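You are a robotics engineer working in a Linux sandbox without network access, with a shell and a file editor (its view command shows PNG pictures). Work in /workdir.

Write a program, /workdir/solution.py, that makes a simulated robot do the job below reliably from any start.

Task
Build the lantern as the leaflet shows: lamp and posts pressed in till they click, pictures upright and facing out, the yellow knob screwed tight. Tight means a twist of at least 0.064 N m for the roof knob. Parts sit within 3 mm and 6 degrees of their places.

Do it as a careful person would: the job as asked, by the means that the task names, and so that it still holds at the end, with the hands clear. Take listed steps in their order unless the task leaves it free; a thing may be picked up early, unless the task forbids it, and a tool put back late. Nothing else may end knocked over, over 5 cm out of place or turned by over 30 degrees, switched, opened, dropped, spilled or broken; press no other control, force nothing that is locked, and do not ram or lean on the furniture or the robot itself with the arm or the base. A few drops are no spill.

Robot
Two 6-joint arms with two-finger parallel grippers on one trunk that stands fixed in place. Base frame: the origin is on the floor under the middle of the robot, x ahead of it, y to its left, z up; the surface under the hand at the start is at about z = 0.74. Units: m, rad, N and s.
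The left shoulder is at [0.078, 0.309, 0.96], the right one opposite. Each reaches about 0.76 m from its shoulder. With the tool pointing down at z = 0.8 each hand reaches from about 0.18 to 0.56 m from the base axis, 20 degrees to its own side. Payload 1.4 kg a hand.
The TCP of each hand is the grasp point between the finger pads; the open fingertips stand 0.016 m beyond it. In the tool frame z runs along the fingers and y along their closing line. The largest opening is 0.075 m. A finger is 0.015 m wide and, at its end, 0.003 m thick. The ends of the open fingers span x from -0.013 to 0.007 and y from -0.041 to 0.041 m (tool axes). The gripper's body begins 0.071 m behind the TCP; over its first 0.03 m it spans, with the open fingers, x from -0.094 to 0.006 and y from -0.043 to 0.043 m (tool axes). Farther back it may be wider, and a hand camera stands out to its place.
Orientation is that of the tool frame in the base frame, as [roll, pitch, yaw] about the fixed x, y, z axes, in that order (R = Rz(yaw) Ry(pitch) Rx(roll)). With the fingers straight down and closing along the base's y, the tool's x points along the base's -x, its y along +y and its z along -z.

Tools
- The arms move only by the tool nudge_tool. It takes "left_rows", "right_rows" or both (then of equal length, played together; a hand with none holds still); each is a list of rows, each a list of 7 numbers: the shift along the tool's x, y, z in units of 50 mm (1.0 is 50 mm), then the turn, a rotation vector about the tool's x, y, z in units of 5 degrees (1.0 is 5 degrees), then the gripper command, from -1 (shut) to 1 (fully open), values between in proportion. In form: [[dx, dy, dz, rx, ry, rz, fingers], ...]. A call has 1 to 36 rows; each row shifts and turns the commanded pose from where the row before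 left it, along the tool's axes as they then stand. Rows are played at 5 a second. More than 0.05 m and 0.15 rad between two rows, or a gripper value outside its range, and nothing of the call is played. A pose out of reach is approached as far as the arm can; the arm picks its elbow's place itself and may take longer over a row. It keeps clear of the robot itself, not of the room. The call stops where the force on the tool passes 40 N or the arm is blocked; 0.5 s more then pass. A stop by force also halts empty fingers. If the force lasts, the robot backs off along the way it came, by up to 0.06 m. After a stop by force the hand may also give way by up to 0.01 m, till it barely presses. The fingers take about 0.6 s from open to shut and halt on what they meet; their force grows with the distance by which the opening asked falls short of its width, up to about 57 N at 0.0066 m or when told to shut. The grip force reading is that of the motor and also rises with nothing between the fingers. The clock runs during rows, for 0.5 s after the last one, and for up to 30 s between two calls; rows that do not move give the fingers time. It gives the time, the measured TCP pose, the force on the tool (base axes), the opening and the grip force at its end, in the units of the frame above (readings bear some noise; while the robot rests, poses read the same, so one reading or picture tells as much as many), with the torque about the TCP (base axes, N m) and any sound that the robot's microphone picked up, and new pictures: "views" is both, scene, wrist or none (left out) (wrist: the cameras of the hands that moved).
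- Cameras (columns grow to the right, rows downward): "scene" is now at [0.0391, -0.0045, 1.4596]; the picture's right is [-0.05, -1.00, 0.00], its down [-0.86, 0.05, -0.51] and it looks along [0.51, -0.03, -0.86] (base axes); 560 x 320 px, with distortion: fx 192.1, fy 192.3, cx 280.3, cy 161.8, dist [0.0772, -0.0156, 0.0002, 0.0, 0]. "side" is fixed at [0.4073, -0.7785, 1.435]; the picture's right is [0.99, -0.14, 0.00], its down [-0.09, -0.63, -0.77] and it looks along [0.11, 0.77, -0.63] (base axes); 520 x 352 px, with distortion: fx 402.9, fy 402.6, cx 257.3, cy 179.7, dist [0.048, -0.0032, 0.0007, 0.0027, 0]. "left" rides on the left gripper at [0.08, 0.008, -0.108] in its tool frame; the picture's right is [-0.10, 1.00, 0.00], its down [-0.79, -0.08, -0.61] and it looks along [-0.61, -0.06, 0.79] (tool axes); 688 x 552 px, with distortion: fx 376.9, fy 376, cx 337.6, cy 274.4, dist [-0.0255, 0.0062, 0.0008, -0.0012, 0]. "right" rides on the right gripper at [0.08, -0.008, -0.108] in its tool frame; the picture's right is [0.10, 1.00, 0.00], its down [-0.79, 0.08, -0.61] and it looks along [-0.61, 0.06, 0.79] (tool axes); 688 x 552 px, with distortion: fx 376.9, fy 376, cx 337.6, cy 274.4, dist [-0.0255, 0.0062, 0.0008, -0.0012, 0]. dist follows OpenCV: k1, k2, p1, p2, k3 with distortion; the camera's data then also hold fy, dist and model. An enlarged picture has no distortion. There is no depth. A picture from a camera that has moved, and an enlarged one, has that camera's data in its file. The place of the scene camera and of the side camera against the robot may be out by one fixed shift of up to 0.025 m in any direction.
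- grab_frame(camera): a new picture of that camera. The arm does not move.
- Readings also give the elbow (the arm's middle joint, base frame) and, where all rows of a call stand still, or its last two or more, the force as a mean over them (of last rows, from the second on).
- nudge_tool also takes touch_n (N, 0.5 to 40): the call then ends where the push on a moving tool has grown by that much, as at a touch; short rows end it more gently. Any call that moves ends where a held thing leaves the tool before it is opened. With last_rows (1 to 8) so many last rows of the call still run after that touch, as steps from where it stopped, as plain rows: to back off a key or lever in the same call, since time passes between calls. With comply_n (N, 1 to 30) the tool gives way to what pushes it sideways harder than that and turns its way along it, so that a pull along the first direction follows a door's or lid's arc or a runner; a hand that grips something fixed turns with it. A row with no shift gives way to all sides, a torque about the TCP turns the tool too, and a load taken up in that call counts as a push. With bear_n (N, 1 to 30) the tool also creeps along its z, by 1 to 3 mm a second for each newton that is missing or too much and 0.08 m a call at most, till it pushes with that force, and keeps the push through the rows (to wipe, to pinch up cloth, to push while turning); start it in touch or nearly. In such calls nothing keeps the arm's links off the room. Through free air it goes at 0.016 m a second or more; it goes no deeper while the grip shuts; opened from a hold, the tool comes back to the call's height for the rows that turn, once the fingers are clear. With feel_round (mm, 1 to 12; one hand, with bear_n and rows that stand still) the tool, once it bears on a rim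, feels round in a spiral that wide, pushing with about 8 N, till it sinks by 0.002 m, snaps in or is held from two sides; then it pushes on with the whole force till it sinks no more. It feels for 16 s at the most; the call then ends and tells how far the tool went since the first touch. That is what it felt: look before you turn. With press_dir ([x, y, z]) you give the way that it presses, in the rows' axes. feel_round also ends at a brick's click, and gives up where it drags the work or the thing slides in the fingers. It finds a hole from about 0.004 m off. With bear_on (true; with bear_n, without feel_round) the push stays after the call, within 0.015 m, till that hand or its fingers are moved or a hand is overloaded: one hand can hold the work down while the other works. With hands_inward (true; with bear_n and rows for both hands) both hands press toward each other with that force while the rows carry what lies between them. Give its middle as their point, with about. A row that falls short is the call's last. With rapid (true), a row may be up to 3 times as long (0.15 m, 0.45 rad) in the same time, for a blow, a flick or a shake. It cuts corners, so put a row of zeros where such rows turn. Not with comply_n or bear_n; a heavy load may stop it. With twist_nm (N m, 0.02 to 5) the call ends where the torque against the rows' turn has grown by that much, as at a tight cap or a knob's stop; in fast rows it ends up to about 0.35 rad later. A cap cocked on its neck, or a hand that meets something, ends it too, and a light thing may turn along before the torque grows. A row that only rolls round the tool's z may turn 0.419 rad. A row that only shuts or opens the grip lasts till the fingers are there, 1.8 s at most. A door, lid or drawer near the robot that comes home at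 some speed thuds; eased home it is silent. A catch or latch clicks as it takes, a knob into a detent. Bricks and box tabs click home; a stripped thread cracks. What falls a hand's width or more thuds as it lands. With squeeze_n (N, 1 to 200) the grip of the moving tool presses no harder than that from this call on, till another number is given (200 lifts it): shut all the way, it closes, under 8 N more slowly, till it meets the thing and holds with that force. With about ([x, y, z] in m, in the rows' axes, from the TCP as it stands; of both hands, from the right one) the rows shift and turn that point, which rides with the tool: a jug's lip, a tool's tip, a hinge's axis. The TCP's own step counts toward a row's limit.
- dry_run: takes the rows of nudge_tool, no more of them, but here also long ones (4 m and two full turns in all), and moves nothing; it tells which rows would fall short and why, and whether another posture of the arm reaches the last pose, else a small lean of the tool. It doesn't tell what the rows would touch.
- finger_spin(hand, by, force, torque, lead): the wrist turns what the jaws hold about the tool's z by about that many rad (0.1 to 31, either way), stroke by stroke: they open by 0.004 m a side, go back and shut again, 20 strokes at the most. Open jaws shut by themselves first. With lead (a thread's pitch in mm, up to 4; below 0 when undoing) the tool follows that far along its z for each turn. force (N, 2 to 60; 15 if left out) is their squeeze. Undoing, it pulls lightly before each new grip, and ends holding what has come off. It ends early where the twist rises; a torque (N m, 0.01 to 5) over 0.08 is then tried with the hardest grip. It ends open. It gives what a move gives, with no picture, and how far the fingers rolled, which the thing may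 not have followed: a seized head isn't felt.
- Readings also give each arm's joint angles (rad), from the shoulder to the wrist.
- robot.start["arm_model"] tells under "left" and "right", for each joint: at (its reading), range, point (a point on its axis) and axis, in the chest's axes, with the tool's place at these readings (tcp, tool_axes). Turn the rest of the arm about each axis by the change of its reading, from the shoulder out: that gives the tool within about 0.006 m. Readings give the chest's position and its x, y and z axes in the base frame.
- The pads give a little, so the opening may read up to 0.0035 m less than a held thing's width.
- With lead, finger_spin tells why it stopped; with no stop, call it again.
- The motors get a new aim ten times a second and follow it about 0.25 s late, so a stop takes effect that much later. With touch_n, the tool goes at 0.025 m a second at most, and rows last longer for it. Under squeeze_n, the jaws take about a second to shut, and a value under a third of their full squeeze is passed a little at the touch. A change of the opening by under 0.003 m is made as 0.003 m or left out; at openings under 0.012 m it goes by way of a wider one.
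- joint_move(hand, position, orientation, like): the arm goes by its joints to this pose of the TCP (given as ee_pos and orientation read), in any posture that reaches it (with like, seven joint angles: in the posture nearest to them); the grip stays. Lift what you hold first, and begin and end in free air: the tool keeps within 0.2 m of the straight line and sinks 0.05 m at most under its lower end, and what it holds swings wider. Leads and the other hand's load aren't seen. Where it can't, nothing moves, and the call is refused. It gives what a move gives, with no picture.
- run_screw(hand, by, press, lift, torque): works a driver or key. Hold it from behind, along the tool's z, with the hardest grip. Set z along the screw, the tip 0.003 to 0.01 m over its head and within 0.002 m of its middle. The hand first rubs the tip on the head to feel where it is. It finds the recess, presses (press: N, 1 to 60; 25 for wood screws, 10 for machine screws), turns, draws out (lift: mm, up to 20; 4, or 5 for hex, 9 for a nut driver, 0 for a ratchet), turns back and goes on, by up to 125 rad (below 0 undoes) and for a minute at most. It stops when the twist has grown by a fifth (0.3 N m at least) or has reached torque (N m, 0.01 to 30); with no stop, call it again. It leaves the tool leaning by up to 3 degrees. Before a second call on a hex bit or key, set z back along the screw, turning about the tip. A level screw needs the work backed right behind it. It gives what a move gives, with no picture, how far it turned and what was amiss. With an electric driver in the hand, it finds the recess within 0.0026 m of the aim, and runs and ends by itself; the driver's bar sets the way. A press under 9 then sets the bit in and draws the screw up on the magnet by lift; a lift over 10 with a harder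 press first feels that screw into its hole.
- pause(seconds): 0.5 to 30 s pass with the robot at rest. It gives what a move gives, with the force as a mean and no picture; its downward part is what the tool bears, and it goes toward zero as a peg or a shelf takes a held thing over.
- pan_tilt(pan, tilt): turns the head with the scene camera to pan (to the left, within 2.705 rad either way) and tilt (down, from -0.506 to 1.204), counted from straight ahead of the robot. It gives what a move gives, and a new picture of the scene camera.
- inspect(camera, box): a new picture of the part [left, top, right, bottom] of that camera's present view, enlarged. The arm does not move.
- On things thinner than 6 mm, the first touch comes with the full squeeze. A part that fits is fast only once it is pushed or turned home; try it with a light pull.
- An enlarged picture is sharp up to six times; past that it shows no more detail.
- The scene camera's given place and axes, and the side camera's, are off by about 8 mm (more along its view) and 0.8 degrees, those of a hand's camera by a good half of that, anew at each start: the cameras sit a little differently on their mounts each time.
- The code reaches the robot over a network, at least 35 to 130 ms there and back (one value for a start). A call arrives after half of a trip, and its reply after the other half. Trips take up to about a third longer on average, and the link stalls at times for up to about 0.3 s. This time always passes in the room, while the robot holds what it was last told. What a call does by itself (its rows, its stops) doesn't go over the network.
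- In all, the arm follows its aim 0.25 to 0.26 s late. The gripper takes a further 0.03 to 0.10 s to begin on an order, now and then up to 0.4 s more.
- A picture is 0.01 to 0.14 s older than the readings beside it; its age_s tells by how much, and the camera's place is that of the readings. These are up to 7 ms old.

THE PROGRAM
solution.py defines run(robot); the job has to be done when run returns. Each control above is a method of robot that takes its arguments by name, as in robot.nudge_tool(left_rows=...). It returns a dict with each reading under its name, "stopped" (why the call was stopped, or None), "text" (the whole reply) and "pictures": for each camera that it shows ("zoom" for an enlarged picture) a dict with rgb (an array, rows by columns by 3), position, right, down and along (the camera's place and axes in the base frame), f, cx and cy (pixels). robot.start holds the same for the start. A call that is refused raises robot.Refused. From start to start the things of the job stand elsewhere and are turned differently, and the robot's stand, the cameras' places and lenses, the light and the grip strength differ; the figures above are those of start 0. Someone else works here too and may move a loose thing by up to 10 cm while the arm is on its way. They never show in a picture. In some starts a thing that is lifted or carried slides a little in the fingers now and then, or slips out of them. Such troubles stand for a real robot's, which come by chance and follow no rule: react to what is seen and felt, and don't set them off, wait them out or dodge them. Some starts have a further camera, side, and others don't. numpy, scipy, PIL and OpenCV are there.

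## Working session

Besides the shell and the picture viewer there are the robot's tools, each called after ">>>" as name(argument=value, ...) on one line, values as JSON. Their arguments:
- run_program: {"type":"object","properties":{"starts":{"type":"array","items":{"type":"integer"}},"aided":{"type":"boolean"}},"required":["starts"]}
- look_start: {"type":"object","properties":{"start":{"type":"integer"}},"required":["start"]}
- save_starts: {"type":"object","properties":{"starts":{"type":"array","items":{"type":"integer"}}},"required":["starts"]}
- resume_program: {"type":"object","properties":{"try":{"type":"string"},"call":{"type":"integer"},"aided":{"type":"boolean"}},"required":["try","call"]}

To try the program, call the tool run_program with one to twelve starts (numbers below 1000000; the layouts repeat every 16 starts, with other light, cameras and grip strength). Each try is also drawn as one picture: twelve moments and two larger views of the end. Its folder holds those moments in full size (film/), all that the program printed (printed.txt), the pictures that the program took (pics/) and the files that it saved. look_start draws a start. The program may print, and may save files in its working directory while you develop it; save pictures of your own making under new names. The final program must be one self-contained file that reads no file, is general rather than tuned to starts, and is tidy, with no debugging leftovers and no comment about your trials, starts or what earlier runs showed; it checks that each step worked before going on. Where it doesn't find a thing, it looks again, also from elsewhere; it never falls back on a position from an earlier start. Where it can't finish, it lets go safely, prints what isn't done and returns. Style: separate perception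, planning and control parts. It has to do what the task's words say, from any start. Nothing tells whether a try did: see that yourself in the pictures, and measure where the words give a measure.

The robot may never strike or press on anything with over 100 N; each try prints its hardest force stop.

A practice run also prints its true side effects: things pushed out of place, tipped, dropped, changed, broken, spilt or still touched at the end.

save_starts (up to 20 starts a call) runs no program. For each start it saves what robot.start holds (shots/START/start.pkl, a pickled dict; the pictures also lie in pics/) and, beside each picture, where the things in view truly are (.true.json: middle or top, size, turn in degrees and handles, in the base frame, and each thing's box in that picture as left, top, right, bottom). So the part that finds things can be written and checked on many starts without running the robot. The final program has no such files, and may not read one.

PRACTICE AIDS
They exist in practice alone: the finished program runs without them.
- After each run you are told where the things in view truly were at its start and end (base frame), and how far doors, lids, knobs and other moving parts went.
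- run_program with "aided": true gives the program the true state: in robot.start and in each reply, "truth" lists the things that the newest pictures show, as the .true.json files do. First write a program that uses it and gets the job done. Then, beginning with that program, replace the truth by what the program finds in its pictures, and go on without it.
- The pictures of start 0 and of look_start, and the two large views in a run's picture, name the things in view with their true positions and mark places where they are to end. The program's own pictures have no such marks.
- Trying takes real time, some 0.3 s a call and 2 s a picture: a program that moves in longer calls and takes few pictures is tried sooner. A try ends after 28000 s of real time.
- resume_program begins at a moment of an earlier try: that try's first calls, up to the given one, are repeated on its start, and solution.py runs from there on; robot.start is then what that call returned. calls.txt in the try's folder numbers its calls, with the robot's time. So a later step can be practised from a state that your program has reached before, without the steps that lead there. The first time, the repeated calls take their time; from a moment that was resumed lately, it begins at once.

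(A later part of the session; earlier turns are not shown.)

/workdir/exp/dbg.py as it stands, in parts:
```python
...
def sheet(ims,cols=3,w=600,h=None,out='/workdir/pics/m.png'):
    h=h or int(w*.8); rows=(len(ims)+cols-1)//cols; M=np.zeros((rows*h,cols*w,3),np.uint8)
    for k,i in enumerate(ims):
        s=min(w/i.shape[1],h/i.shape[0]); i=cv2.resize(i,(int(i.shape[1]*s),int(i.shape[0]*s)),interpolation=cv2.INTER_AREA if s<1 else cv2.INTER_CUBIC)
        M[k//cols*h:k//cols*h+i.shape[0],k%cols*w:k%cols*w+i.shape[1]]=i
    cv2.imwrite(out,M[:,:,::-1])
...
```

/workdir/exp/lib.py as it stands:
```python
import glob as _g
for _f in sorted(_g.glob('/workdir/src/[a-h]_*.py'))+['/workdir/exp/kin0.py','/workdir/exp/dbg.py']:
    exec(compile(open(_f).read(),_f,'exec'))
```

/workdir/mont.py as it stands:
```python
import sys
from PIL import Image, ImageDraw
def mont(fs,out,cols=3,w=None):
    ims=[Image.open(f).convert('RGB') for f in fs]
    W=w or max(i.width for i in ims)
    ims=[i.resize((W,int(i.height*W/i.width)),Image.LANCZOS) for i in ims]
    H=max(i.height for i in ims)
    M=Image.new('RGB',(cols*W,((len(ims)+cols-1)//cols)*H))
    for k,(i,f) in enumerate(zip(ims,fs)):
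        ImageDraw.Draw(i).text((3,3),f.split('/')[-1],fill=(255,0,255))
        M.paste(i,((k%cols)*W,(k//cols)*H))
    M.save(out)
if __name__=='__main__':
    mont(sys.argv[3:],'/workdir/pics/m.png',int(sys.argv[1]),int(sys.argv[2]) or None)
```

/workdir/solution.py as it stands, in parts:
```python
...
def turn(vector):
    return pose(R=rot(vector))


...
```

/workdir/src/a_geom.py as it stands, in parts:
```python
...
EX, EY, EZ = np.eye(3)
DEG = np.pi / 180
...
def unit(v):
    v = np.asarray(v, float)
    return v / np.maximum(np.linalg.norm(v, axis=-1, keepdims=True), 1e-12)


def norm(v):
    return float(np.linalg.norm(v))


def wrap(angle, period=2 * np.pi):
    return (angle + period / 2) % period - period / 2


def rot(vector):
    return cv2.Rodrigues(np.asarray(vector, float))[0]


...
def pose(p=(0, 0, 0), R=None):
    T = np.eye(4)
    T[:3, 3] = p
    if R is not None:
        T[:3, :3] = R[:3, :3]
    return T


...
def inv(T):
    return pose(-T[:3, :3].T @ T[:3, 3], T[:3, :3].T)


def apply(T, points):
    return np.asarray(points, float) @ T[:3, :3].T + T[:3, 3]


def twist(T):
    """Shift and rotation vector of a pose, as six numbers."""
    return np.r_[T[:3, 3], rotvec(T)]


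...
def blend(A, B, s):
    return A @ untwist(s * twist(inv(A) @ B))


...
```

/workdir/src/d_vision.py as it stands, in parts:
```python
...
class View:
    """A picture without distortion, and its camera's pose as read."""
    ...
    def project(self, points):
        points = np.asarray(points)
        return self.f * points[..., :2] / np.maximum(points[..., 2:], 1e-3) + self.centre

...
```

```bash
cd /workdir; cat > src/a_kin.py <<'EOF'


def cross(a, b):
    return np.array([a[1] * b[2] - a[2] * b[1], a[2] * b[0] - a[0] * b[2], a[0] * b[1] - a[1] * b[0]])


def angle_about(axis, a, b):
    """The turn about the axis that takes direction a to direction b."""
    return float(np.arctan2(axis @ cross(a, b), a @ b - (a @ axis) * (b @ axis)))


class Chain:
    """Kinematics of one arm: a turning foot, three parallel hinges and a two-joint wrist."""

    def __init__(self, model, chest):
        live = [k for k, (low, high) in enumerate(model['range']) if high > low]
        self.at, self.range = np.array(model['at'])[live], np.array(model['range'])[live]
        self.point = apply(chest, np.array(model['point'])[live])
        self.axis = unit(np.array(model['axis'])[live]) @ chest[:3, :3].T
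        self.tool = chest @ pose(model['tcp'], Rotation.from_matrix(np.array(model['tool_axes']).T).as_matrix())
        self.wrist = self.point[5] + self.axis[5] * ((self.point[4] - self.point[5]) @ self.axis[5])
        self.wrist_in_tool = apply(inv(self.tool), self.wrist)
        self.roll_in_tool = self.tool[:3, :3].T @ self.axis[5]
        self.upper, self.fore = self.point[2] - self.point[1], self.point[3] - self.point[2]
        self.foot = self.point[0]

    def links(self, q):
        """Tool pose, joint points and joint axes at these angles."""
        R, p, points, axes = np.eye(3), np.zeros(3), [], []
        for point, axis, angle in zip(self.point, self.axis, q - self.at):
            points.append(R @ point + p)
            axes.append(R @ axis)
            R = R @ rot(axis * angle)
            p = points[-1] - R @ point
        return pose(p, R) @ self.tool, np.array(points), np.array(axes)

    def forward(self, q):
        return self.links(q)[0]

    def jacobian(self, q, point=None):
        T, points, axes = self.links(q)
        lever = (T[:3, 3] if point is None else point) - points
        return np.vstack([cross(axes.T, lever.T), axes.T])

    def inverse(self, T):
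        """Joint angles with the elbow up, or None beyond the arm's length."""
        wrist, roll = apply(T, self.wrist_in_tool), T[:3, :3] @ self.roll_in_tool
        swing = angle_about(self.axis[0], self.wrist - self.foot, wrist - self.foot)
        R = rot(self.axis[0] * swing)
        hinge = R @ self.axis[1]
        bend = unit(cross(hinge, roll)) * np.sign(cross(self.axis[1], self.axis[5]) @ self.axis[4])
        pitch = angle_about(hinge, R @ self.axis[4], bend)
        hand = rot(hinge * pitch) @ R
        span = wrist - hand @ (self.wrist - self.point[3]) - self.foot - R @ (self.point[1] - self.foot)
        a, b, c = norm(self.upper), norm(self.fore), norm(span)
        if not abs(a - b) < c < a + b:
            return None
        upper = rot(-hinge * np.arccos((a * a + c * c - b * b) / (2 * a * c))) @ span * a / c
        lift = angle_about(hinge, R @ self.upper, upper)
        fore = angle_about(hinge, R @ self.fore, span - upper)
        side = angle_about(bend, hand @ self.axis[5], roll)
        spin = angle_about(roll, rot(bend * side) @ hand @ self.tool[:3, 0], T[:3, 0])
        middle = self.range.mean(1)
        return middle + wrap(self.at + [swing, lift, fore - lift, pitch - fore, side, spin] - middle)

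    def room(self, T):
        """Least angle by which a joint is short of its end, or the elbow of being stretched."""
        q = self.inverse(T)
        if q is None:
            return -1.0
        crook = q[2] - self.at[2] + angle_about(self.axis[1], self.upper, self.fore)
        return float(min((q - self.range[:, 0]).min(), (self.range[:, 1] - q).min(), 0.6 * (crook - 0.3)))
EOF
cat > exp/kin0.py <<'EOF'
def read_pose(r,side):
    return pose(r[side+'_ee_pos'],Rotation.from_euler('xyz',r[side+'_orientation']).as_matrix())
def read_q(r,side):
    return np.array(r[side+'_joint angles'])[[0,1,3,4,5,6]]
DOWN=np.diag([-1.,1,-1])
def tool(p,yaw=0,tilt=0):
    return pose(p,rot(EZ*yaw*DEG)@rot(-EY*tilt*DEG)@DOWN)
def rows_between(A,B,g,step=0.045,ang=0.14,n=None):
    x=twist(inv(A)@B)
    n=n or max(1,int(np.ceil(max(norm(x[:3])/step,norm(x[3:])/ang))))
    out=[];P=A
    for i in range(1,n+1):
        Q=blend(A,B,i/n); d=twist(inv(P)@Q); P=Q
        out.append([float(v) for v in np.r_[d[:3]/0.05,d[3:]/(5*DEG),g]])
    return out
EOF
cat > exp/k.py <<'EOF'
exec(open('/workdir/exp/lib.py').read())
s,log=pickle.load(open('runs/006_start2/log.pkl','rb'))
ch=Chain(s['arm_model']['right'],pose([0,0,.96]))
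print(norm(ch.upper),norm(ch.fore),ch.wrist_in_tool,ch.at[2]-angle_about(ch.axis[1],ch.upper,ch.fore))
for tag,sd,cmd,r in log:
    if sd!='right': continue
    M=read_pose(r,sd); q=ch.inverse(M); qc=ch.inverse(cmd)
    tau=ch.jacobian(q).T@np.r_[r['right_mean force'],r['right_moment']]
    if tag!='fing': print(tag,'%.3f %.2f q3 %.2f'%(abs(q-read_q(r,sd)).max(),norm(twist(inv(M)@ch.forward(q)))*1e3,qc[2]),((q-qc)*1e3).round(),(tau/[80,80,80,10,10,10]*1e3).round())
EOF
python3 exp/k.py
```

```text
0.2639687292085939 0.2522648211701346 [-0.04 -0.   -0.17] 0.23982666881946457
 0.001 0.01 q3 1.86 [ 6. -3.  7. -9.  9. 10.] [-1.  5. 20. 88. -2. 13.]
cal 0.003 0.01 q3 1.30 [ -7. -17.  14. -10. -12. -12.] [ -1.  13.  30. 169.  12. -28.]
cal 0.003 0.01 q3 1.56 [  3.  18. -10.   9.  -3. -13.] [  -1.   -7.  -25. -146.   -9.   24.]
cal 0.002 0.01 q3 1.48 [ -0. -19.  22.   5.  -3.   3.] [  4.  10.  28. 167.  -3. -27.]
cal 0.002 0.01 q3 1.33 [ -4. -14.  13. -10.  -1.  10.] [  1.  12.  31. 178.   2. -16.]
cal 0.001 0.01 q3 1.28 [ -3. -17.  19. -12.  -2.   8.] [ -3.   9.  20. 120.   5.   4.]
cal 0.001 0.01 q3 1.37 [ -4.  21. -10.   7.  -3.   8.] [ -2.  -1. -11. -87.   6.  -8.]
cal 0.002 0.01 q3 1.58 [-8. 14. -3.  5. -4.  3.] [  -0.   -7.  -26. -159.    9.  -25.]
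cal 0.001 0.01 q3 1.13 [  4. -21.  23. -12.  -2.  -6.] [  0.  14.  32. 198. -19.  25.]
cal 0.003 0.01 q3 1.02 [  8. -12.   9.  -7.   0.  -6.] [  3.  12.  27. 173. -12.  -5.]
cal 0.002 0.01 q3 1.28 [  7. -17. -14.  14.  -0.  -5.] [  3.  -4.   1.  42. -10.   3.]
cal 0.002 0.01 q3 1.34 [  6. -18.  -6.  14.   0.  -4.] [  3. -11.  -9. -14. -10.   1.]
cal 0.001 0.01 q3 1.28 [ 5. -1. 18. -5. -1. -4.] [  4.  16.  20.  79. -17.   3.]
cal 0.003 0.01 q3 1.17 [  3. -23.  18. -12.  -1.   5.] [  2.  14.  32. 197.  -9.   7.]
cal 0.002 0.01 q3 1.28 [ -9.  23.  -4.   7.  -1. -10.] [  -4.   -8.  -30. -210.   11.   -8.]
cal 0.001 0.01 q3 1.38 [ -5.  16. -11.  11.  -2.  -8.] [  -3.   -9.  -29. -181.   11.   -9.]
cal 0.002 0.01 q3 1.28 [  7. -15.   4.  -6.  -2.   7.] [  3.   9.  24. 153. -11.   7.]
cal 0.003 0.01 q3 1.18 [ -2. -11.   8.  -7.  -1.  -1.] [ -4.  16.  34. 203.  12.  -4.]
cal 0.001 0.01 q3 1.28 [ 9. 23. -8.  8. -1.  9.] [   4.   -9.  -32. -217.  -14.    5.]
cal 0.002 0.01 q3 1.38 [ 7. 15. -4.  7. -1. 11.] [   3.  -10.  -31. -188.  -12.    8.]
cal 0.001 0.01 q3 1.28 [ -5. -17.   8.  -7.  -2.  -4.] [ -4.  12.  31. 188.  17. -11.]
cal 0.001 0.01 q3 1.92 [-4. 13. -7.  7. -1. -4.] [  -1.   -6.  -22. -116.    6.   -4.]
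cal 0.001 0.01 q3 2.17 [ -1.  16. -12.  13.   3.   2.] [ -2.  -2. -17. -93.   9.   0.]
cal 0.001 0.01 q3 0.92 [ -2. -80. 118. -85.  -2.  -7.] [ -3.  12.  27. 166.   6.  -2.]
press 0.001 0.01 q3 2.14 [  7. -22.  39. -64.  -0.  11.] [  3.  -8.  -7.  -5. -15.   6.]
press 0.001 0.01 q3 2.15 [  7. -19.  37. -61.   0.  10.] [  2.  -7.  -4.  14. -14.   3.]
press 0.001 0.01 q3 2.16 [  7. -29.  31. -46.   0.  10.] [  1. -30. -11.  48. -15.  11.]
press 0.001 0.01 q3 2.16 [  8. -44.  29. -29.   0.  10.] [  3. -33.  -7.  98. -15.   8.]
press 0.001 0.01 q3 2.17 [  8. -60.  27. -11.   0.  11.] [  2. -41.  -6. 140. -12.   6.]
press 0.001 0.01 q3 2.17 [  8. -72.  20.  12.   0.  11.] [  6. -51.  -4. 191. -11.  10.]
press 0.002 0.01 q3 2.17 [  9. -87.  17.  32.   1.  12.] [  5. -64.  -8. 218. -12.   9.]
press 0.001 0.01 q3 2.17 [  9. -99.  10.  56.   0.  12.] [  7. -77. -14. 233. -21.  13.]
press 0.001 0.01 q3 2.17 [   8. -103.    0.   83.    0.   12.] [  4. -89. -24. 223. -11.  12.]
press 0.001 0.01 q3 2.17 [   8. -111.   -8.  110.   -1.   12.] [  5. -96. -24. 262. -12.  10.]
press 0.001 0.01 q3 2.17 [  8. -87.  -7.  75.   0.  12.] [  6. -86. -38. 141. -11.   6.]
press 0.001 0.01 q3 2.17 [  8. -57.  -3.  39.  -0.  12.] [  4. -65. -43.  14. -15.   7.]
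press 0.002 0.01 q3 2.16 [  8. -29.   4.  -1.  -0.  11.] [  3. -42. -39. -62. -23.   9.]
press 0.001 0.01 q3 2.16 [  7.   1.  10. -36.  -0.  11.] [   4.  -19.  -36. -141.  -24.    5.]
press 0.000 0.01 q3 2.14 [  3.  -2.  36. -71.  -2.   7.] [  4.  -1. -15. -96. -29.   8.]
 0.002 0.01 q3 1.76 [ -4. -42.  88. -65.  -1.  -2.] [  0.   7.   4. -32.  -2.  -1.]
 0.001 0.01 q3 1.86 [-39. -18.  68. -65. -23. -37.] [-1.  7. 22. 88. -6. 14.]
```

```bash
cd /workdir; cat > exp/e4.py <<'EOF'
import pickle,time
def run(robot):
    np.set_printoptions(precision=1,suppress=True,linewidth=200)
    s=robot.start; side='right'
    ch=Chain(s['arm_model'][side],pose([0,0,.96]))
    cmd=read_pose(s,side); log=[]
    def go(T,tag='',still=0,n=None,**k):
        nonlocal cmd
        r=robot.nudge_tool(**{side+'_rows':rows_between(cmd,T,1,n=n)+[[0,0,0,0,0,0,1]]*still},**k); cmd=T
        log.append((tag,ch.inverse(cmd),ch.inverse(read_pose(r,side)),cmd,read_pose(r,side),r[side+'_contact_force'])); return r
    T=tool([0.35,-0.08,0.9],30)
    go(T,'go',3)
    q0=ch.inverse(T)
    for sgn in (1,-1):
        for i in range(45):
            q0=q0+sgn*0.001*np.array([1,1.5,1,1,1,1])
            go(ch.forward(q0),'j')
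    for k in range(6):
        for d in (0.015,0):
            go(pose([0,0,d])@T,'z',1,3)
    for i in range(20):
        go(pose([0,0,-i*.001])@T,'dn')
    pickle.dump(log,open('log.pkl','wb'))
EOF
cat src/a_*.py exp/kin0.py exp/e4.py > solution.py
cat > exp/p4.py <<'EOF'
exec(open('/workdir/exp/lib.py').read())
import sys
ims=[]
for run in sorted(glob.glob('runs/008*')):
    log=pickle.load(open(run+'/log.pkl','rb'))
    C=np.array([l[1] for l in log if l[0]=='j']); Q=np.array([l[2] for l in log if l[0]=='j'])
    for j in range(6):
        im=np.full((400,400,3),255,np.uint8)
        for a,c in ((C,(0,0,255)),(Q,(255,0,0))):
            cv2.polylines(im,[np.c_[np.arange(len(a))*4.4,310-(a[:,j]-C[0,j])*4000].astype(np.int32)],False,c,1,cv2.LINE_AA)
        ims.append(im)
    for l in log:
        if l[0]=='z' and l[3][2,3]<.905: print(l[0],(l[4][:3,3]-l[3][:3,3])*1e3,((l[2]-l[1])*1e3).round())
    print(np.array([(l[4][:3,3]-l[3][:3,3])*1e3 for l in log if l[0]=='dn']).T)
sheet(ims,6,300,300)
EOF
```

```text
(no output)
```

>>> run_program(starts=[0,5], aided=true)

```text
start 0: the program ran to its end; ended at 111 s after 123 calls; force stops 0; side effects: none; picture: runs/008_start0/film.png
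truly, at the start (base frame, m): lantern base middle [0.39, -0.094, 0.753], turned 53.0 degrees; picture panel middle [0.5, -0.28, 0.789], turned -90.0 degrees; picture panel middle [0.56, -0.28, 0.789], turned -90.0 degrees; picture panel middle [0.5, -0.39, 0.789], turned -90.0 degrees; picture panel middle [0.56, -0.39, 0.789], turned -90.0 degrees; lantern roof middle [0.356, -0.31, 0.772], turned -94.0 degrees; corner post middle [0.53, 0.195, 0.798], turned -90.0 degrees; corner post middle [0.53, 0.145, 0.798], turned -90.0 degrees; corner post middle [0.53, 0.095, 0.798], turned -90.0 degrees; corner post middle [0.53, 0.045, 0.798], turned -90.0 degrees; candle lamp middle [0.374, 0.146, 0.758], turned -130.0 degrees; roof knob middle [0.608, 0.269, 0.752], turned 148.0 degrees
truly, at the end (base frame, m): lantern base middle [0.39, -0.094, 0.753], turned 53.0 degrees; picture panel middle [0.5, -0.28, 0.789], turned -90.0 degrees; picture panel middle [0.56, -0.28, 0.789], turned -90.0 degrees; picture panel middle [0.5, -0.39, 0.789], turned -90.0 degrees; picture panel middle [0.56, -0.39, 0.789], turned -90.0 degrees; lantern roof middle [0.356, -0.31, 0.772], turned -94.0 degrees; corner post middle [0.53, 0.195, 0.798], turned -90.0 degrees; corner post middle [0.53, 0.145, 0.798], turned -90.0 degrees; corner post middle [0.53, 0.095, 0.798], turned -90.0 degrees; corner post middle [0.53, 0.045, 0.798], turned -90.0 degrees; candle lamp middle [0.374, 0.146, 0.758], turned -130.0 degrees; roof knob middle [0.608, 0.269, 0.752], turned 148.0 degrees; leaflet middle [0.73, -0.107, 0.873], turned -74.0 degrees

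start 5: the program ran to its end; ended at 103 s after 123 calls; force stops 0; side effects: none; picture: runs/008_start5/film.png
truly, at the start (base frame, m): lantern base middle [0.447, -0.018, 0.753], turned -25.0 degrees; picture panel middle [0.45, -0.18, 0.789], turned -90.0 degrees; picture panel middle [0.51, -0.18, 0.789], turned -90.0 degrees; picture panel middle [0.45, -0.29, 0.789], turned -90.0 degrees; picture panel middle [0.51, -0.29, 0.789], turned -90.0 degrees; lantern roof middle [0.317, -0.261, 0.772], turned 121.0 degrees; corner post middle [0.48, 0.295, 0.798], turned -90.0 degrees; corner post middle [0.48, 0.245, 0.798], turned -90.0 degrees; corner post middle [0.48, 0.195, 0.798], turned -90.0 degrees; corner post middle [0.48, 0.145, 0.798], turned -90.0 degrees; candle lamp middle [0.318, 0.328, 0.758], turned 127.0 degrees; roof knob middle [0.553, 0.22, 0.752], turned 58.0 degrees
truly, at the end (base frame, m): lantern base middle [0.447, -0.018, 0.753], turned -25.0 degrees; picture panel middle [0.45, -0.18, 0.789], turned -90.0 degrees; picture panel middle [0.51, -0.18, 0.789], turned -90.0 degrees; picture panel middle [0.45, -0.29, 0.789], turned -90.0 degrees; picture panel middle [0.51, -0.29, 0.789], turned -90.0 degrees; lantern roof middle [0.317, -0.261, 0.772], turned 121.0 degrees; corner post middle [0.48, 0.295, 0.798], turned -90.0 degrees; corner post middle [0.48, 0.245, 0.798], turned -90.0 degrees; corner post middle [0.48, 0.195, 0.798], turned -90.0 degrees; corner post middle [0.48, 0.145, 0.798], turned -90.0 degrees; candle lamp middle [0.318, 0.328, 0.758], turned 127.0 degrees; roof knob middle [0.553, 0.22, 0.752], turned 58.0 degrees; leaflet middle [0.731, -0.057, 0.873], turned -100.0 degrees
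```

```bash
cd /workdir; python3 exp/p4.py
```

```text
z [-0.1 -0.5 -1.1] [  3.  13. -14.  15.   9.   5.]
z [ 0.7  0.1 -0.2] [  3.  11. -15.  12.  10.   5.]
z [0.8 0.2 0.7] [  3.  11. -18.  16.  10.   5.]
z [ 0.4 -0.1  0.7] [  3.  11. -18.  17.   9.   5.]
z [0.4 0.3 0.5] [  4.  10. -16.  14.  10.   4.]
z [0.7 0.  0.3] [  3.   8. -13.  11.  10.   5.]
[[ 0.6  0.7  0.5  0.9  1.   0.9  1.1  0.8  0.6  1.3  0.9  0.5  0.5  0.3  0.3  0.6  0.8  1.7  1.6  1.1]
 [ 0.   0.   0.1  0.2  0.3  0.3  0.3 -0.1 -0.1  0.5  0.4  0.1  0.6  0.1 -0.1  0.2  0.1  0.5  0.5  0.3]
 [ 0.3  1.   1.9  2.2  3.1  2.1  2.2  1.7  2.8  2.7  3.6  3.   3.1  3.4  3.   3.8  4.5  5.1  6.1  5.1]]
z [-0.5 -0.9 -0.3] [  3.   9. -10.  14.  10.   8.]
z [-0.5 -1.3  0.1] [ 2.  5. -7. 12. 11.  7.]
z [-0.9 -1.2 -0.6] [ 3.  5. -4.  9. 11.  8.]
z [-0.6 -1.3  0.1] [ 2.  5. -7. 12. 11.  7.]
z [-0.9 -1.5  0.2] [ 2.  6. -8. 14. 11.  7.]
z [-0.4 -1.1  0. ] [ 3.  4. -5. 10. 12.  8.]
[[-0.4 -0.7 -0.4 -0.7 -0.8 -0.9 -0.1 -0.6 -1.1 -1.  -0.8 -0.7 -0.7 -1.  -1.4 -0.5 -0.5 -0.4  0.9 -0.1]
 [-1.1 -1.1 -1.3 -1.4 -1.2 -1.7 -1.1 -1.3 -1.4 -1.1 -1.2 -1.5 -1.5 -1.2 -0.7  0.3 -0.5 -0.3  0.  -0.5]
 [ 0.   0.1  0.9  1.2  1.1  0.6  1.6  1.7  1.7  1.9  2.6  2.3  3.3  3.5  3.6  4.3  4.   4.8  5.1  5.3]]
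```

View /workdir/pics/m.png

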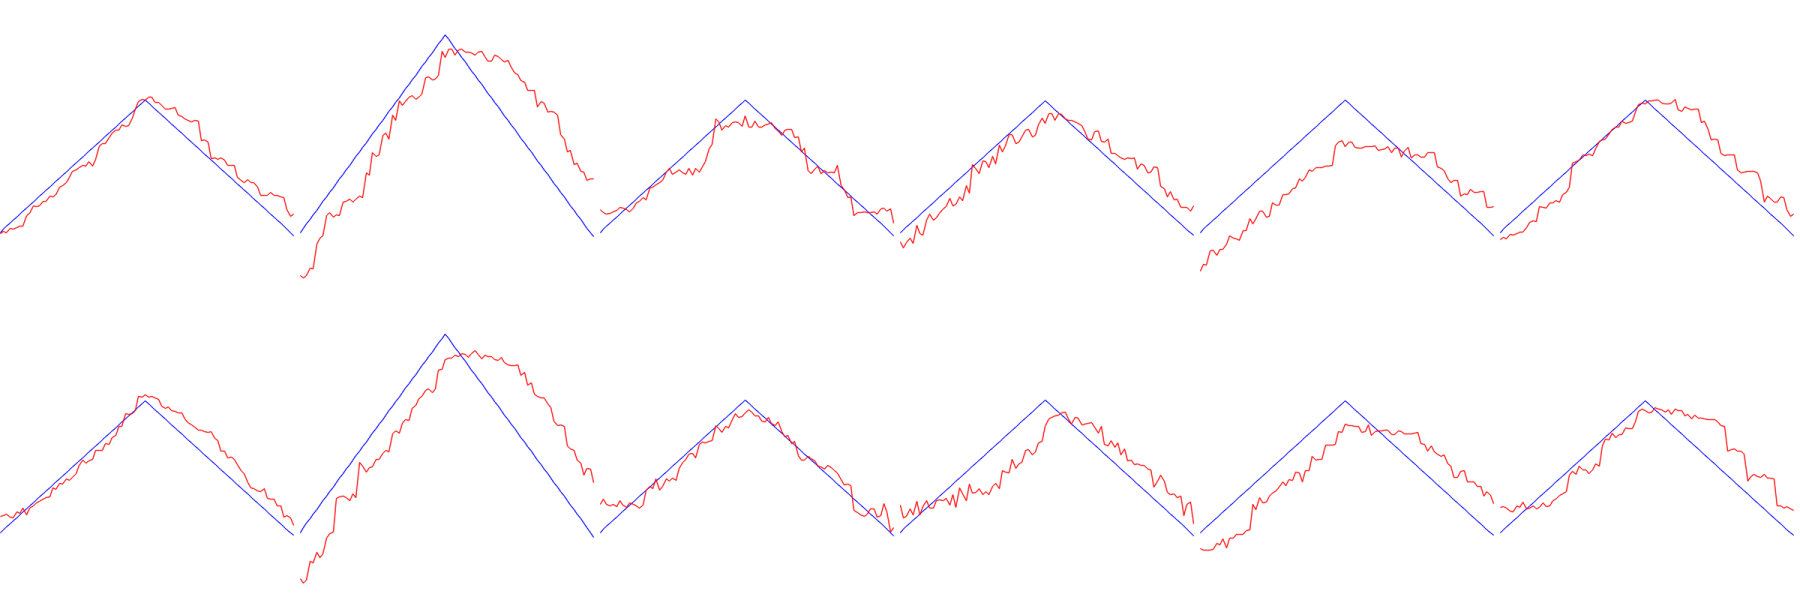

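```bash
cd /workdir; cat > exp/e5.py <<'EOF'
import pickle,time
def run(robot):
    np.set_printoptions(precision=1,suppress=True,linewidth=200)
    s=robot.start; last=s
    cmd={k:read_pose(s,k) for k in ('left','right')}; log=[]; grip={'left':1,'right':1}
    V={k:View(k,s['pictures'][k]) for k in s['pictures']}
    X={k:inv(read_pose(s,k))@V[k].pose for k in cmd}
    ch={k:Chain(s['arm_model'][k],pose([0,0,.96])) for k in cmd}
    def go(side,T,n=0,g=None):
        nonlocal last
        if g is not None: grip[side]=g
        A=T
        for i in range(n+1):
            last=robot.nudge_tool(**{side+'_rows':rows_between(cmd[side],A,grip[side],.03,.12)+[[0,0,0,0,0,0,grip[side]]]}); cmd[side]=A
            A=pose(T[:3,3]-read_pose(last,side)[:3,3])@A
        print(side,'%.2f'%ch[side].room(T),twist(inv(T)@read_pose(last,side))*1e3,last[side+'_width'],last[side+'_contact_force'],[l for l in last['text'].split('\n') if l.split(':')[0] not in s and 'allow' not in l and 'mean' not in l])
    def zoom(tag,cam,P,rad):
        C=read_pose(last,cam)@X[cam] if cam in X else V[cam].pose
        c=apply(inv(C),P); uv=V[cam].project(c); k=rad/c[2]*V[cam].f
        box=np.r_[np.maximum(uv-k,0),np.minimum(uv+k,V[cam].size)].astype(int).tolist()
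        try: z=robot.inspect(camera=cam, box=box)
        except robot.Refused as e: print(tag,e); return
        log.append((tag,cam,{k:v for k,v in last.items() if k!='pictures'},z['pictures']['zoom'],z['truth']))
    L=[.374,.146,.758]
    for yaw in (-130,-80,-40,30):
        go('left',tool([L[0],L[1],.87],yaw)); zoom('lamp','left',L,.033)
    zoom('stand','left',[.43,.06,.75],.04)
    K=[.608,.269,.752]
    go('left',tool([.5,.27,.93],0,10))
    go('left',tool([.58,.31,.87],0,20)); zoom('knob','left',K,.025)
    go('left',tool([.58,.30,.86],0,15)@turn(EZ*-55*DEG)); zoom('knob','left',K,.025)
    go('left',tool([.52,.195,.9],0,20)); zoom('post','left',[.53,.195,.8],.055);zoom('posttop','left',[.53,.195,.85],.022); zoom('rack','left',[.53,.12,.78],.13)
    go('left',tool([.53,.195,.835],0,20),2)
    go('left',cmd['left'],g=-1); zoom('held','left',[.53,.195,.81],.06)
    go('left',pose([0,0,.04])@cmd['left']); zoom('held','left',[.53,.195,.85],.06)
    go('left',tool([.33,.06,1.0],-50,20))
    go('right',tool([.3,-.25,.95],45,20))
    go('right',tool([.3,-.06,.9],70,45)); zoom('peg','right',[.33,.06,.92],.03); zoom('peg','right',[.33,.06,.96],.065)
    go('left',tool([.33,.09,.91],-20,0)); zoom('hand','right',[.36,.08,.96],.1)
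    go('left',tool([.33,.12,.97],-50,20))
    go('right',tool([.33,-.25,.95],0,0))
    go('right',tool([.48,-.33,.93],0,10)); zoom('panels','right',[.53,-.335,.78],.13)
    go('right',tool([.48,-.28,.9],60,0));go('right',tool([.5,-.28,.87],90,0)); zoom('panels','right',[.53,-.3,.78],.11)
    go('right',tool([.356,-.31,.9],-4,0)); zoom('roof','right',[.356,-.31,.76],.09)
    go('right',tool([.356,-.31,.83],-4,0)); zoom('stud','right',[.356,-.31,.795],.025)
    go('right',tool([.356,-.313,.791],-4,0),2)
    go('right',cmd['right'],g=-1); zoom('heldroof','right',[.356,-.31,.76],.1)
    go('right',tool([.356,-.31,.93],-4,0))
    go('left',tool([.3,.2,.92],-80,30))
    go('right',tool([.33,-.12,.95],80,0)); zoom('roofside','left',[.33,-.12,.92],.1)
    go('right',tool([.33,-.1,.95],80,45)); zoom('under','left',apply(cmd['right'],[0,0,.04]),.1)
    go('right',tool([.33,-.1,.95],80,80)); zoom('under','left',apply(cmd['right'],[0,0,.04]),.1)
    pickle.dump((s,log),open('log.pkl','wb'))
EOF
cat src/[a-d]_*.py exp/kin0.py exp/e5.py > solution.py
```

```text
(no output)
```

>>> run_program(starts=[0], aided=true)

```text
start 0: the program ran to its end; ended at 72 s after 56 calls; force stops 0; side effects: ln post0 is still touched; ln roof is still touched; picture: runs/009_start0/film.png
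truly, at the start (base frame, m): lantern base middle [0.39, -0.094, 0.753], turned 53.0 degrees; picture panel middle [0.5, -0.28, 0.789], turned -90.0 degrees; picture panel middle [0.56, -0.28, 0.789], turned -90.0 degrees; picture panel middle [0.5, -0.39, 0.789], turned -90.0 degrees; picture panel middle [0.56, -0.39, 0.789], turned -90.0 degrees; lantern roof middle [0.356, -0.31, 0.772], turned -94.0 degrees; corner post middle [0.53, 0.195, 0.798], turned -90.0 degrees; corner post middle [0.53, 0.145, 0.798], turned -90.0 degrees; corner post middle [0.53, 0.095, 0.798], turned -90.0 degrees; corner post middle [0.53, 0.045, 0.798], turned -90.0 degrees; candle lamp middle [0.374, 0.146, 0.758], turned -130.0 degrees; roof knob middle [0.608, 0.269, 0.752], turned 148.0 degrees
truly, at the end (base frame, m): lantern base middle [0.39, -0.094, 0.753], turned 53.0 degrees; picture panel middle [0.5, -0.28, 0.789], turned -90.0 degrees; picture panel middle [0.56, -0.28, 0.789], turned -90.0 degrees; picture panel middle [0.5, -0.39, 0.789], turned -90.0 degrees; picture panel middle [0.56, -0.39, 0.789], turned -90.0 degrees; lantern roof middle [0.333, -0.082, 0.939], turned -12.0 degrees; corner post middle [0.305, 0.191, 0.884], turned -171.0 degrees; corner post middle [0.53, 0.145, 0.798], turned -90.0 degrees; corner post middle [0.53, 0.095, 0.798], turned -90.0 degrees; corner post middle [0.53, 0.045, 0.798], turned -90.0 degrees; candle lamp middle [0.374, 0.146, 0.758], turned -130.0 degrees; roof knob middle [0.608, 0.269, 0.752], turned 148.0 degrees; leaflet middle [0.73, -0.107, 0.873], turned -74.0 degrees
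left 0.37 [  0.9  -5.3  -2.6   6.5  -7.  -14.3] 0.075 [-4.0, 2.6, -0.3] []
left 0.55 [ -1.5  -1.4  -1.6  -5.5 -10.   10.3] 0.075 [-0.7, -0.9, -0.5] []
left 0.52 [ -1.8  -1.9  -2.8  -0.5 -18.   10.5] 0.075 [-5.3, 1.9, -0.5] []
left 0.55 [  2.4  -1.4   3.  -12.7  13.9  14.1] 0.075 [3.7, -2.3, 1.2] []
left 0.31 [ -2.2  -0.1  -2.5  -5.2 -15.5  -3.6] 0.075 [-8.5, -0.3, -1.3] []
left 0.25 [-0.3  0.4 -4.5 -7.1  5.1 -1.5] 0.075 [-7.8, -0.4, -0.2] []
left 0.25 [  0.4  -0.3   0.2  -4.5 -10.1  14.8] 0.075 [-3.0, 0.0, -0.4] []
left 0.43 [  1.3  -1.    6.8   2.1  21.  -10.1] 0.075 [6.0, -1.7, -1.3] []
left 0.49 [ 1.6 -0.7  1.4  5.4 -4.9 -3.4] 0.075 [0.3, -0.6, 2.8] []
left 0.51 [-2.5 -2.  -6.   6.  -6.9 -1.5] 0.0154 [2.2, -1.5, 2.5] []
left 0.46 [ 5.9 -0.7  9.5  1.1 23.1 -1.5] 0.0154 [-1.9, 1.1, -3.1] []
left 0.46 [ 1.6  2.3  8.6 -9.9 19.1 -9.4] 0.0152 [0.0, 1.0, -3.2] []
right 0.59 [ 2.7 -1.7 -0.1  3.5 12.1  5.5] 0.075 [2.6, -1.1, 1.4] []
right 0.66 [-3.8 -3.9 -1.8 19.2  2.4 -3.5] 0.075 [0.1, -1.0, 1.4] []
left 0.39 [ -0.1  -3.2  -4.4  13.7 -13.9  13.6] 0.0152 [-2.6, 1.5, -0.8] []
left 0.59 [ 4.1  0.6  2.  -3.3 17.1 -4.8] 0.0152 [5.2, -4.6, 2.4] []
right 0.32 [  1.6   0.7  -2.  -10.6  -8.9 -12.6] 0.075 [-4.7, 0.0, -2.6] []
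right 0.39 [ 5.3 -0.4 -4.5  6.2  3.5  3.5] 0.075 [-8.3, 1.7, -2.2] []
right 0.28 [ -0.6  -1.   -4.4   6.7 -18.   10.7] 0.075 [-4.3, -0.9, -0.6] []
right 0.39 [ 0.7 -0.3 -5.5  8.6 -9.  10.2] 0.075 [-4.9, -0.8, 0.1] []
right 0.49 [  0.4   0.5   0.8  -1.5  15.  -16.2] 0.075 [0.7, 0.2, -0.2] []
right 0.76 [ -2.    0.5  -5.9  -3.7 -12.  -12.2] 0.075 [0.3, 0.0, 2.0] []
right 0.88 [ 0.5 -0.5  1.8 -1.6 -9.  -4.2] 0.075 [-0.5, 1.9, 1.5] []
right 0.89 [ -2.3   2.4  -7.7  -7.6 -12.   -5.3] 0.0255 [-2.4, 0.3, 3.6] []
right 0.38 [ 2.5 -0.3 11.3 -5.6 17.  -2.2] 0.0255 [0.2, -1.4, -3.7] []
left 0.68 [-1.5  2.3  1.  -2.9  8.6 -2.3] 0.0152 [3.6, -0.7, 1.4] []
right 0.28 [  2.7   0.2   2.6  -1.5 -10.    8.7] 0.0255 [-4.2, -3.1, -3.4] []
right 0.91 [ 7.   0.8  2.9 -8.2 31.2 15.2] 0.0255 [3.0, 1.1, -1.1] []
right 0.37 [ 2.  -1.9  0.9 14.1 10.3  1.9] 0.0255 [-0.6, 1.0, 1.5] []
```

```bash
cd /workdir; python3 mont.py 4 480 $(ls runs/009*/pics/*zoom.png | head -12)
```

```text
(no output)
```

View /workdir/pics/m.png

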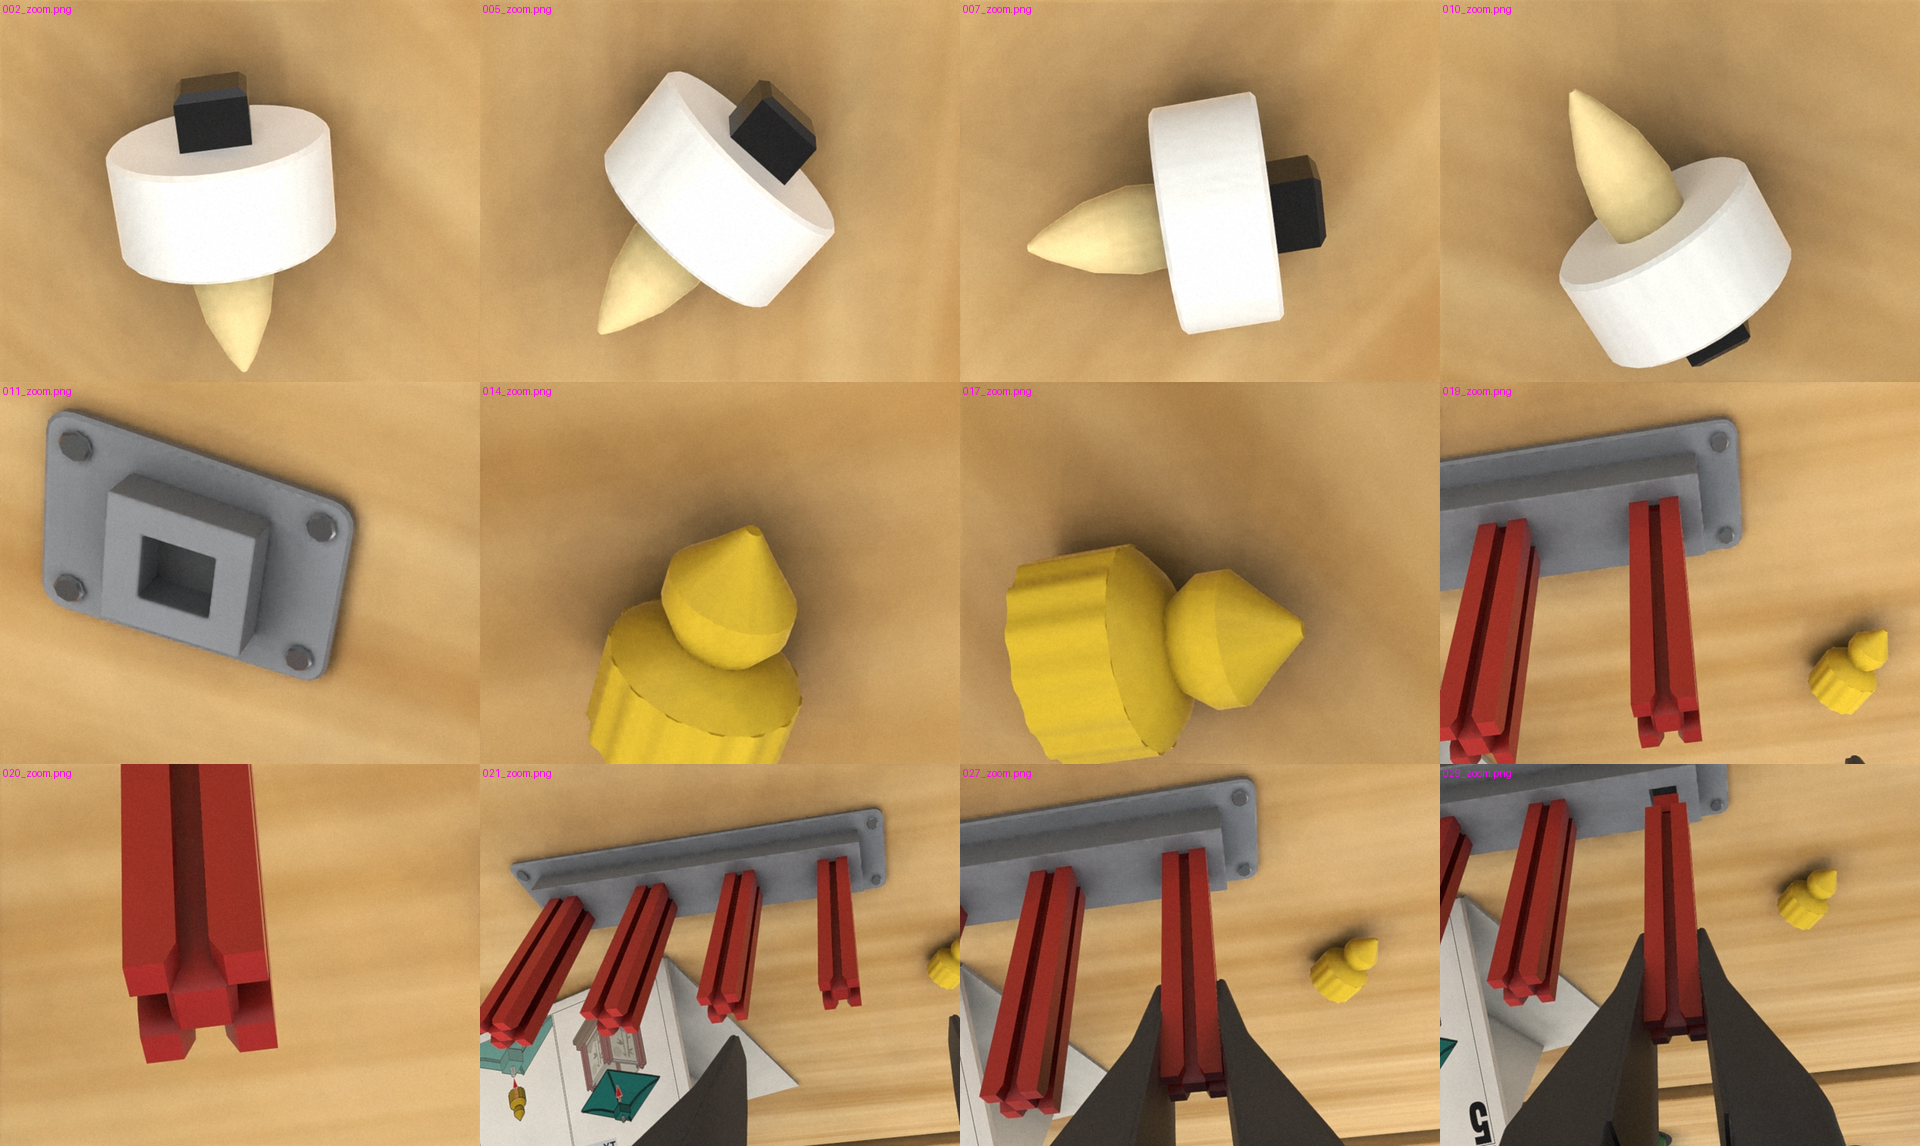

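```bash
cd /workdir; python3 mont.py 4 480 $(ls runs/009*/pics/*zoom.png | tail -n +13)
```

```text
(no output)
```

View /workdir/pics/m.png

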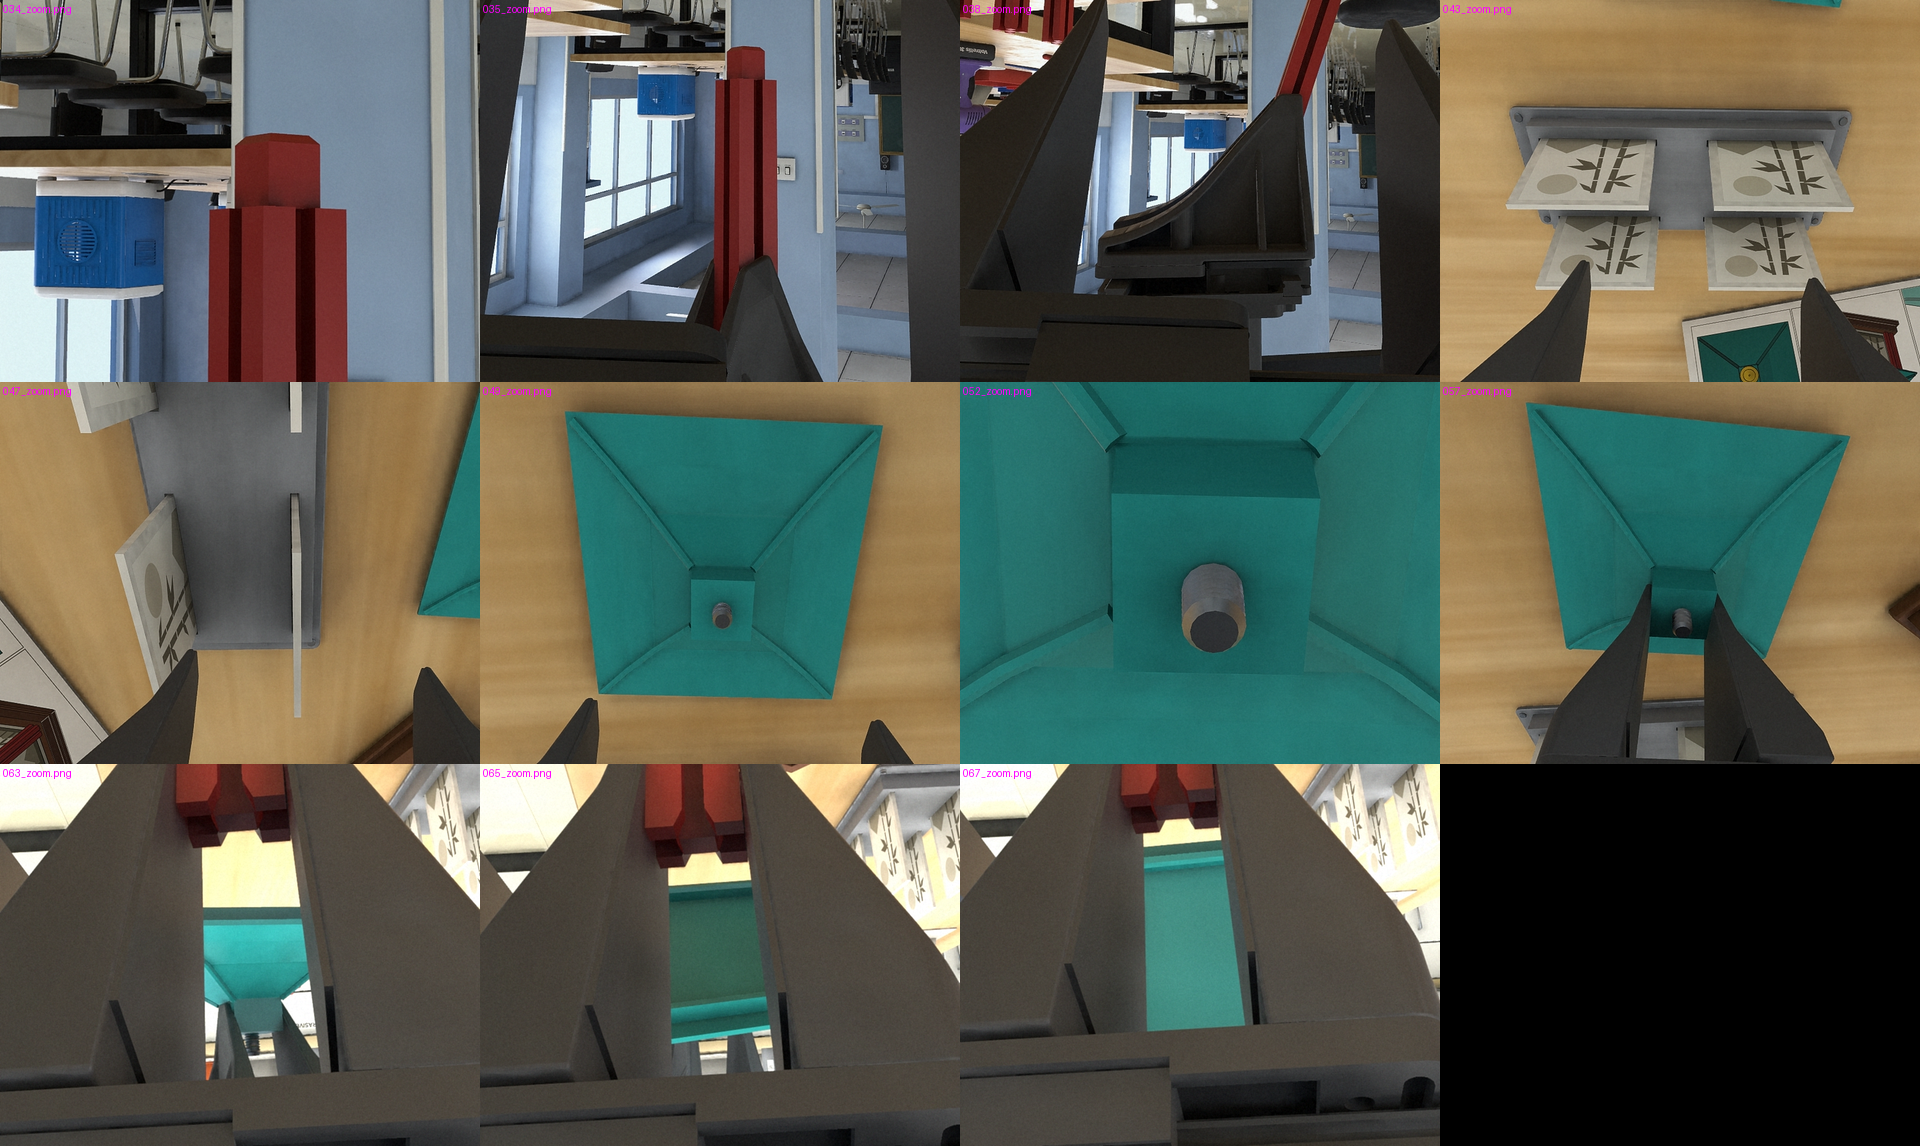

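```bash
cd /workdir; python3 - <<'EOF'
s=open('exp/e5.py').read()
head=s[:s.index("    L=[.374")]
head=head.replace("    V={k:View(k,s['pictures'][k]) for k in s['pictures']}","    print(list(s)); s=last=robot.pause(seconds=.5);cmd={k:read_pose(s,k) for k in ('left','right')}\n    V={k:View(k,robot.grab_frame(camera=k)['pictures'][k]) for k in cmd}")
head=head.replace("cmd={k:read_pose(s,k) for k in ('left','right')}; log=[]; grip={'left':1,'right':1}","log=[]; grip={'left':-1,'right':-1}")
head=head.replace("s['arm_model']","pickle.load(open('/workdir/shots/0/start.pkl','rb'))['arm_model']")
head+='''    go('right',tool([.33,-.08,.88],80,75)); go('left',tool([.3,.15,1.0],-85,40)); zoom('under','left',apply(cmd['right'],[0,0,.04]),.09)
    go('right',tool([.33,-.08,.88],80,40)); zoom('under','left',apply(cmd['right'],[0,0,.04]),.09)
    zoom('under','left',apply(cmd['right'],[0.05,0.05,.05]),.03)
    go('right',tool([.33,-.08,.93],80,15)); zoom('under','left',apply(cmd['right'],[0,0,.03]),.08)
    pickle.dump((s,log),open('log.pkl','wb'))
'''
open('exp/e6.py','w').write(head)
EOF
cat src/[a-d]_*.py exp/kin0.py exp/e6.py > solution.py
```

```text
(no output)
```

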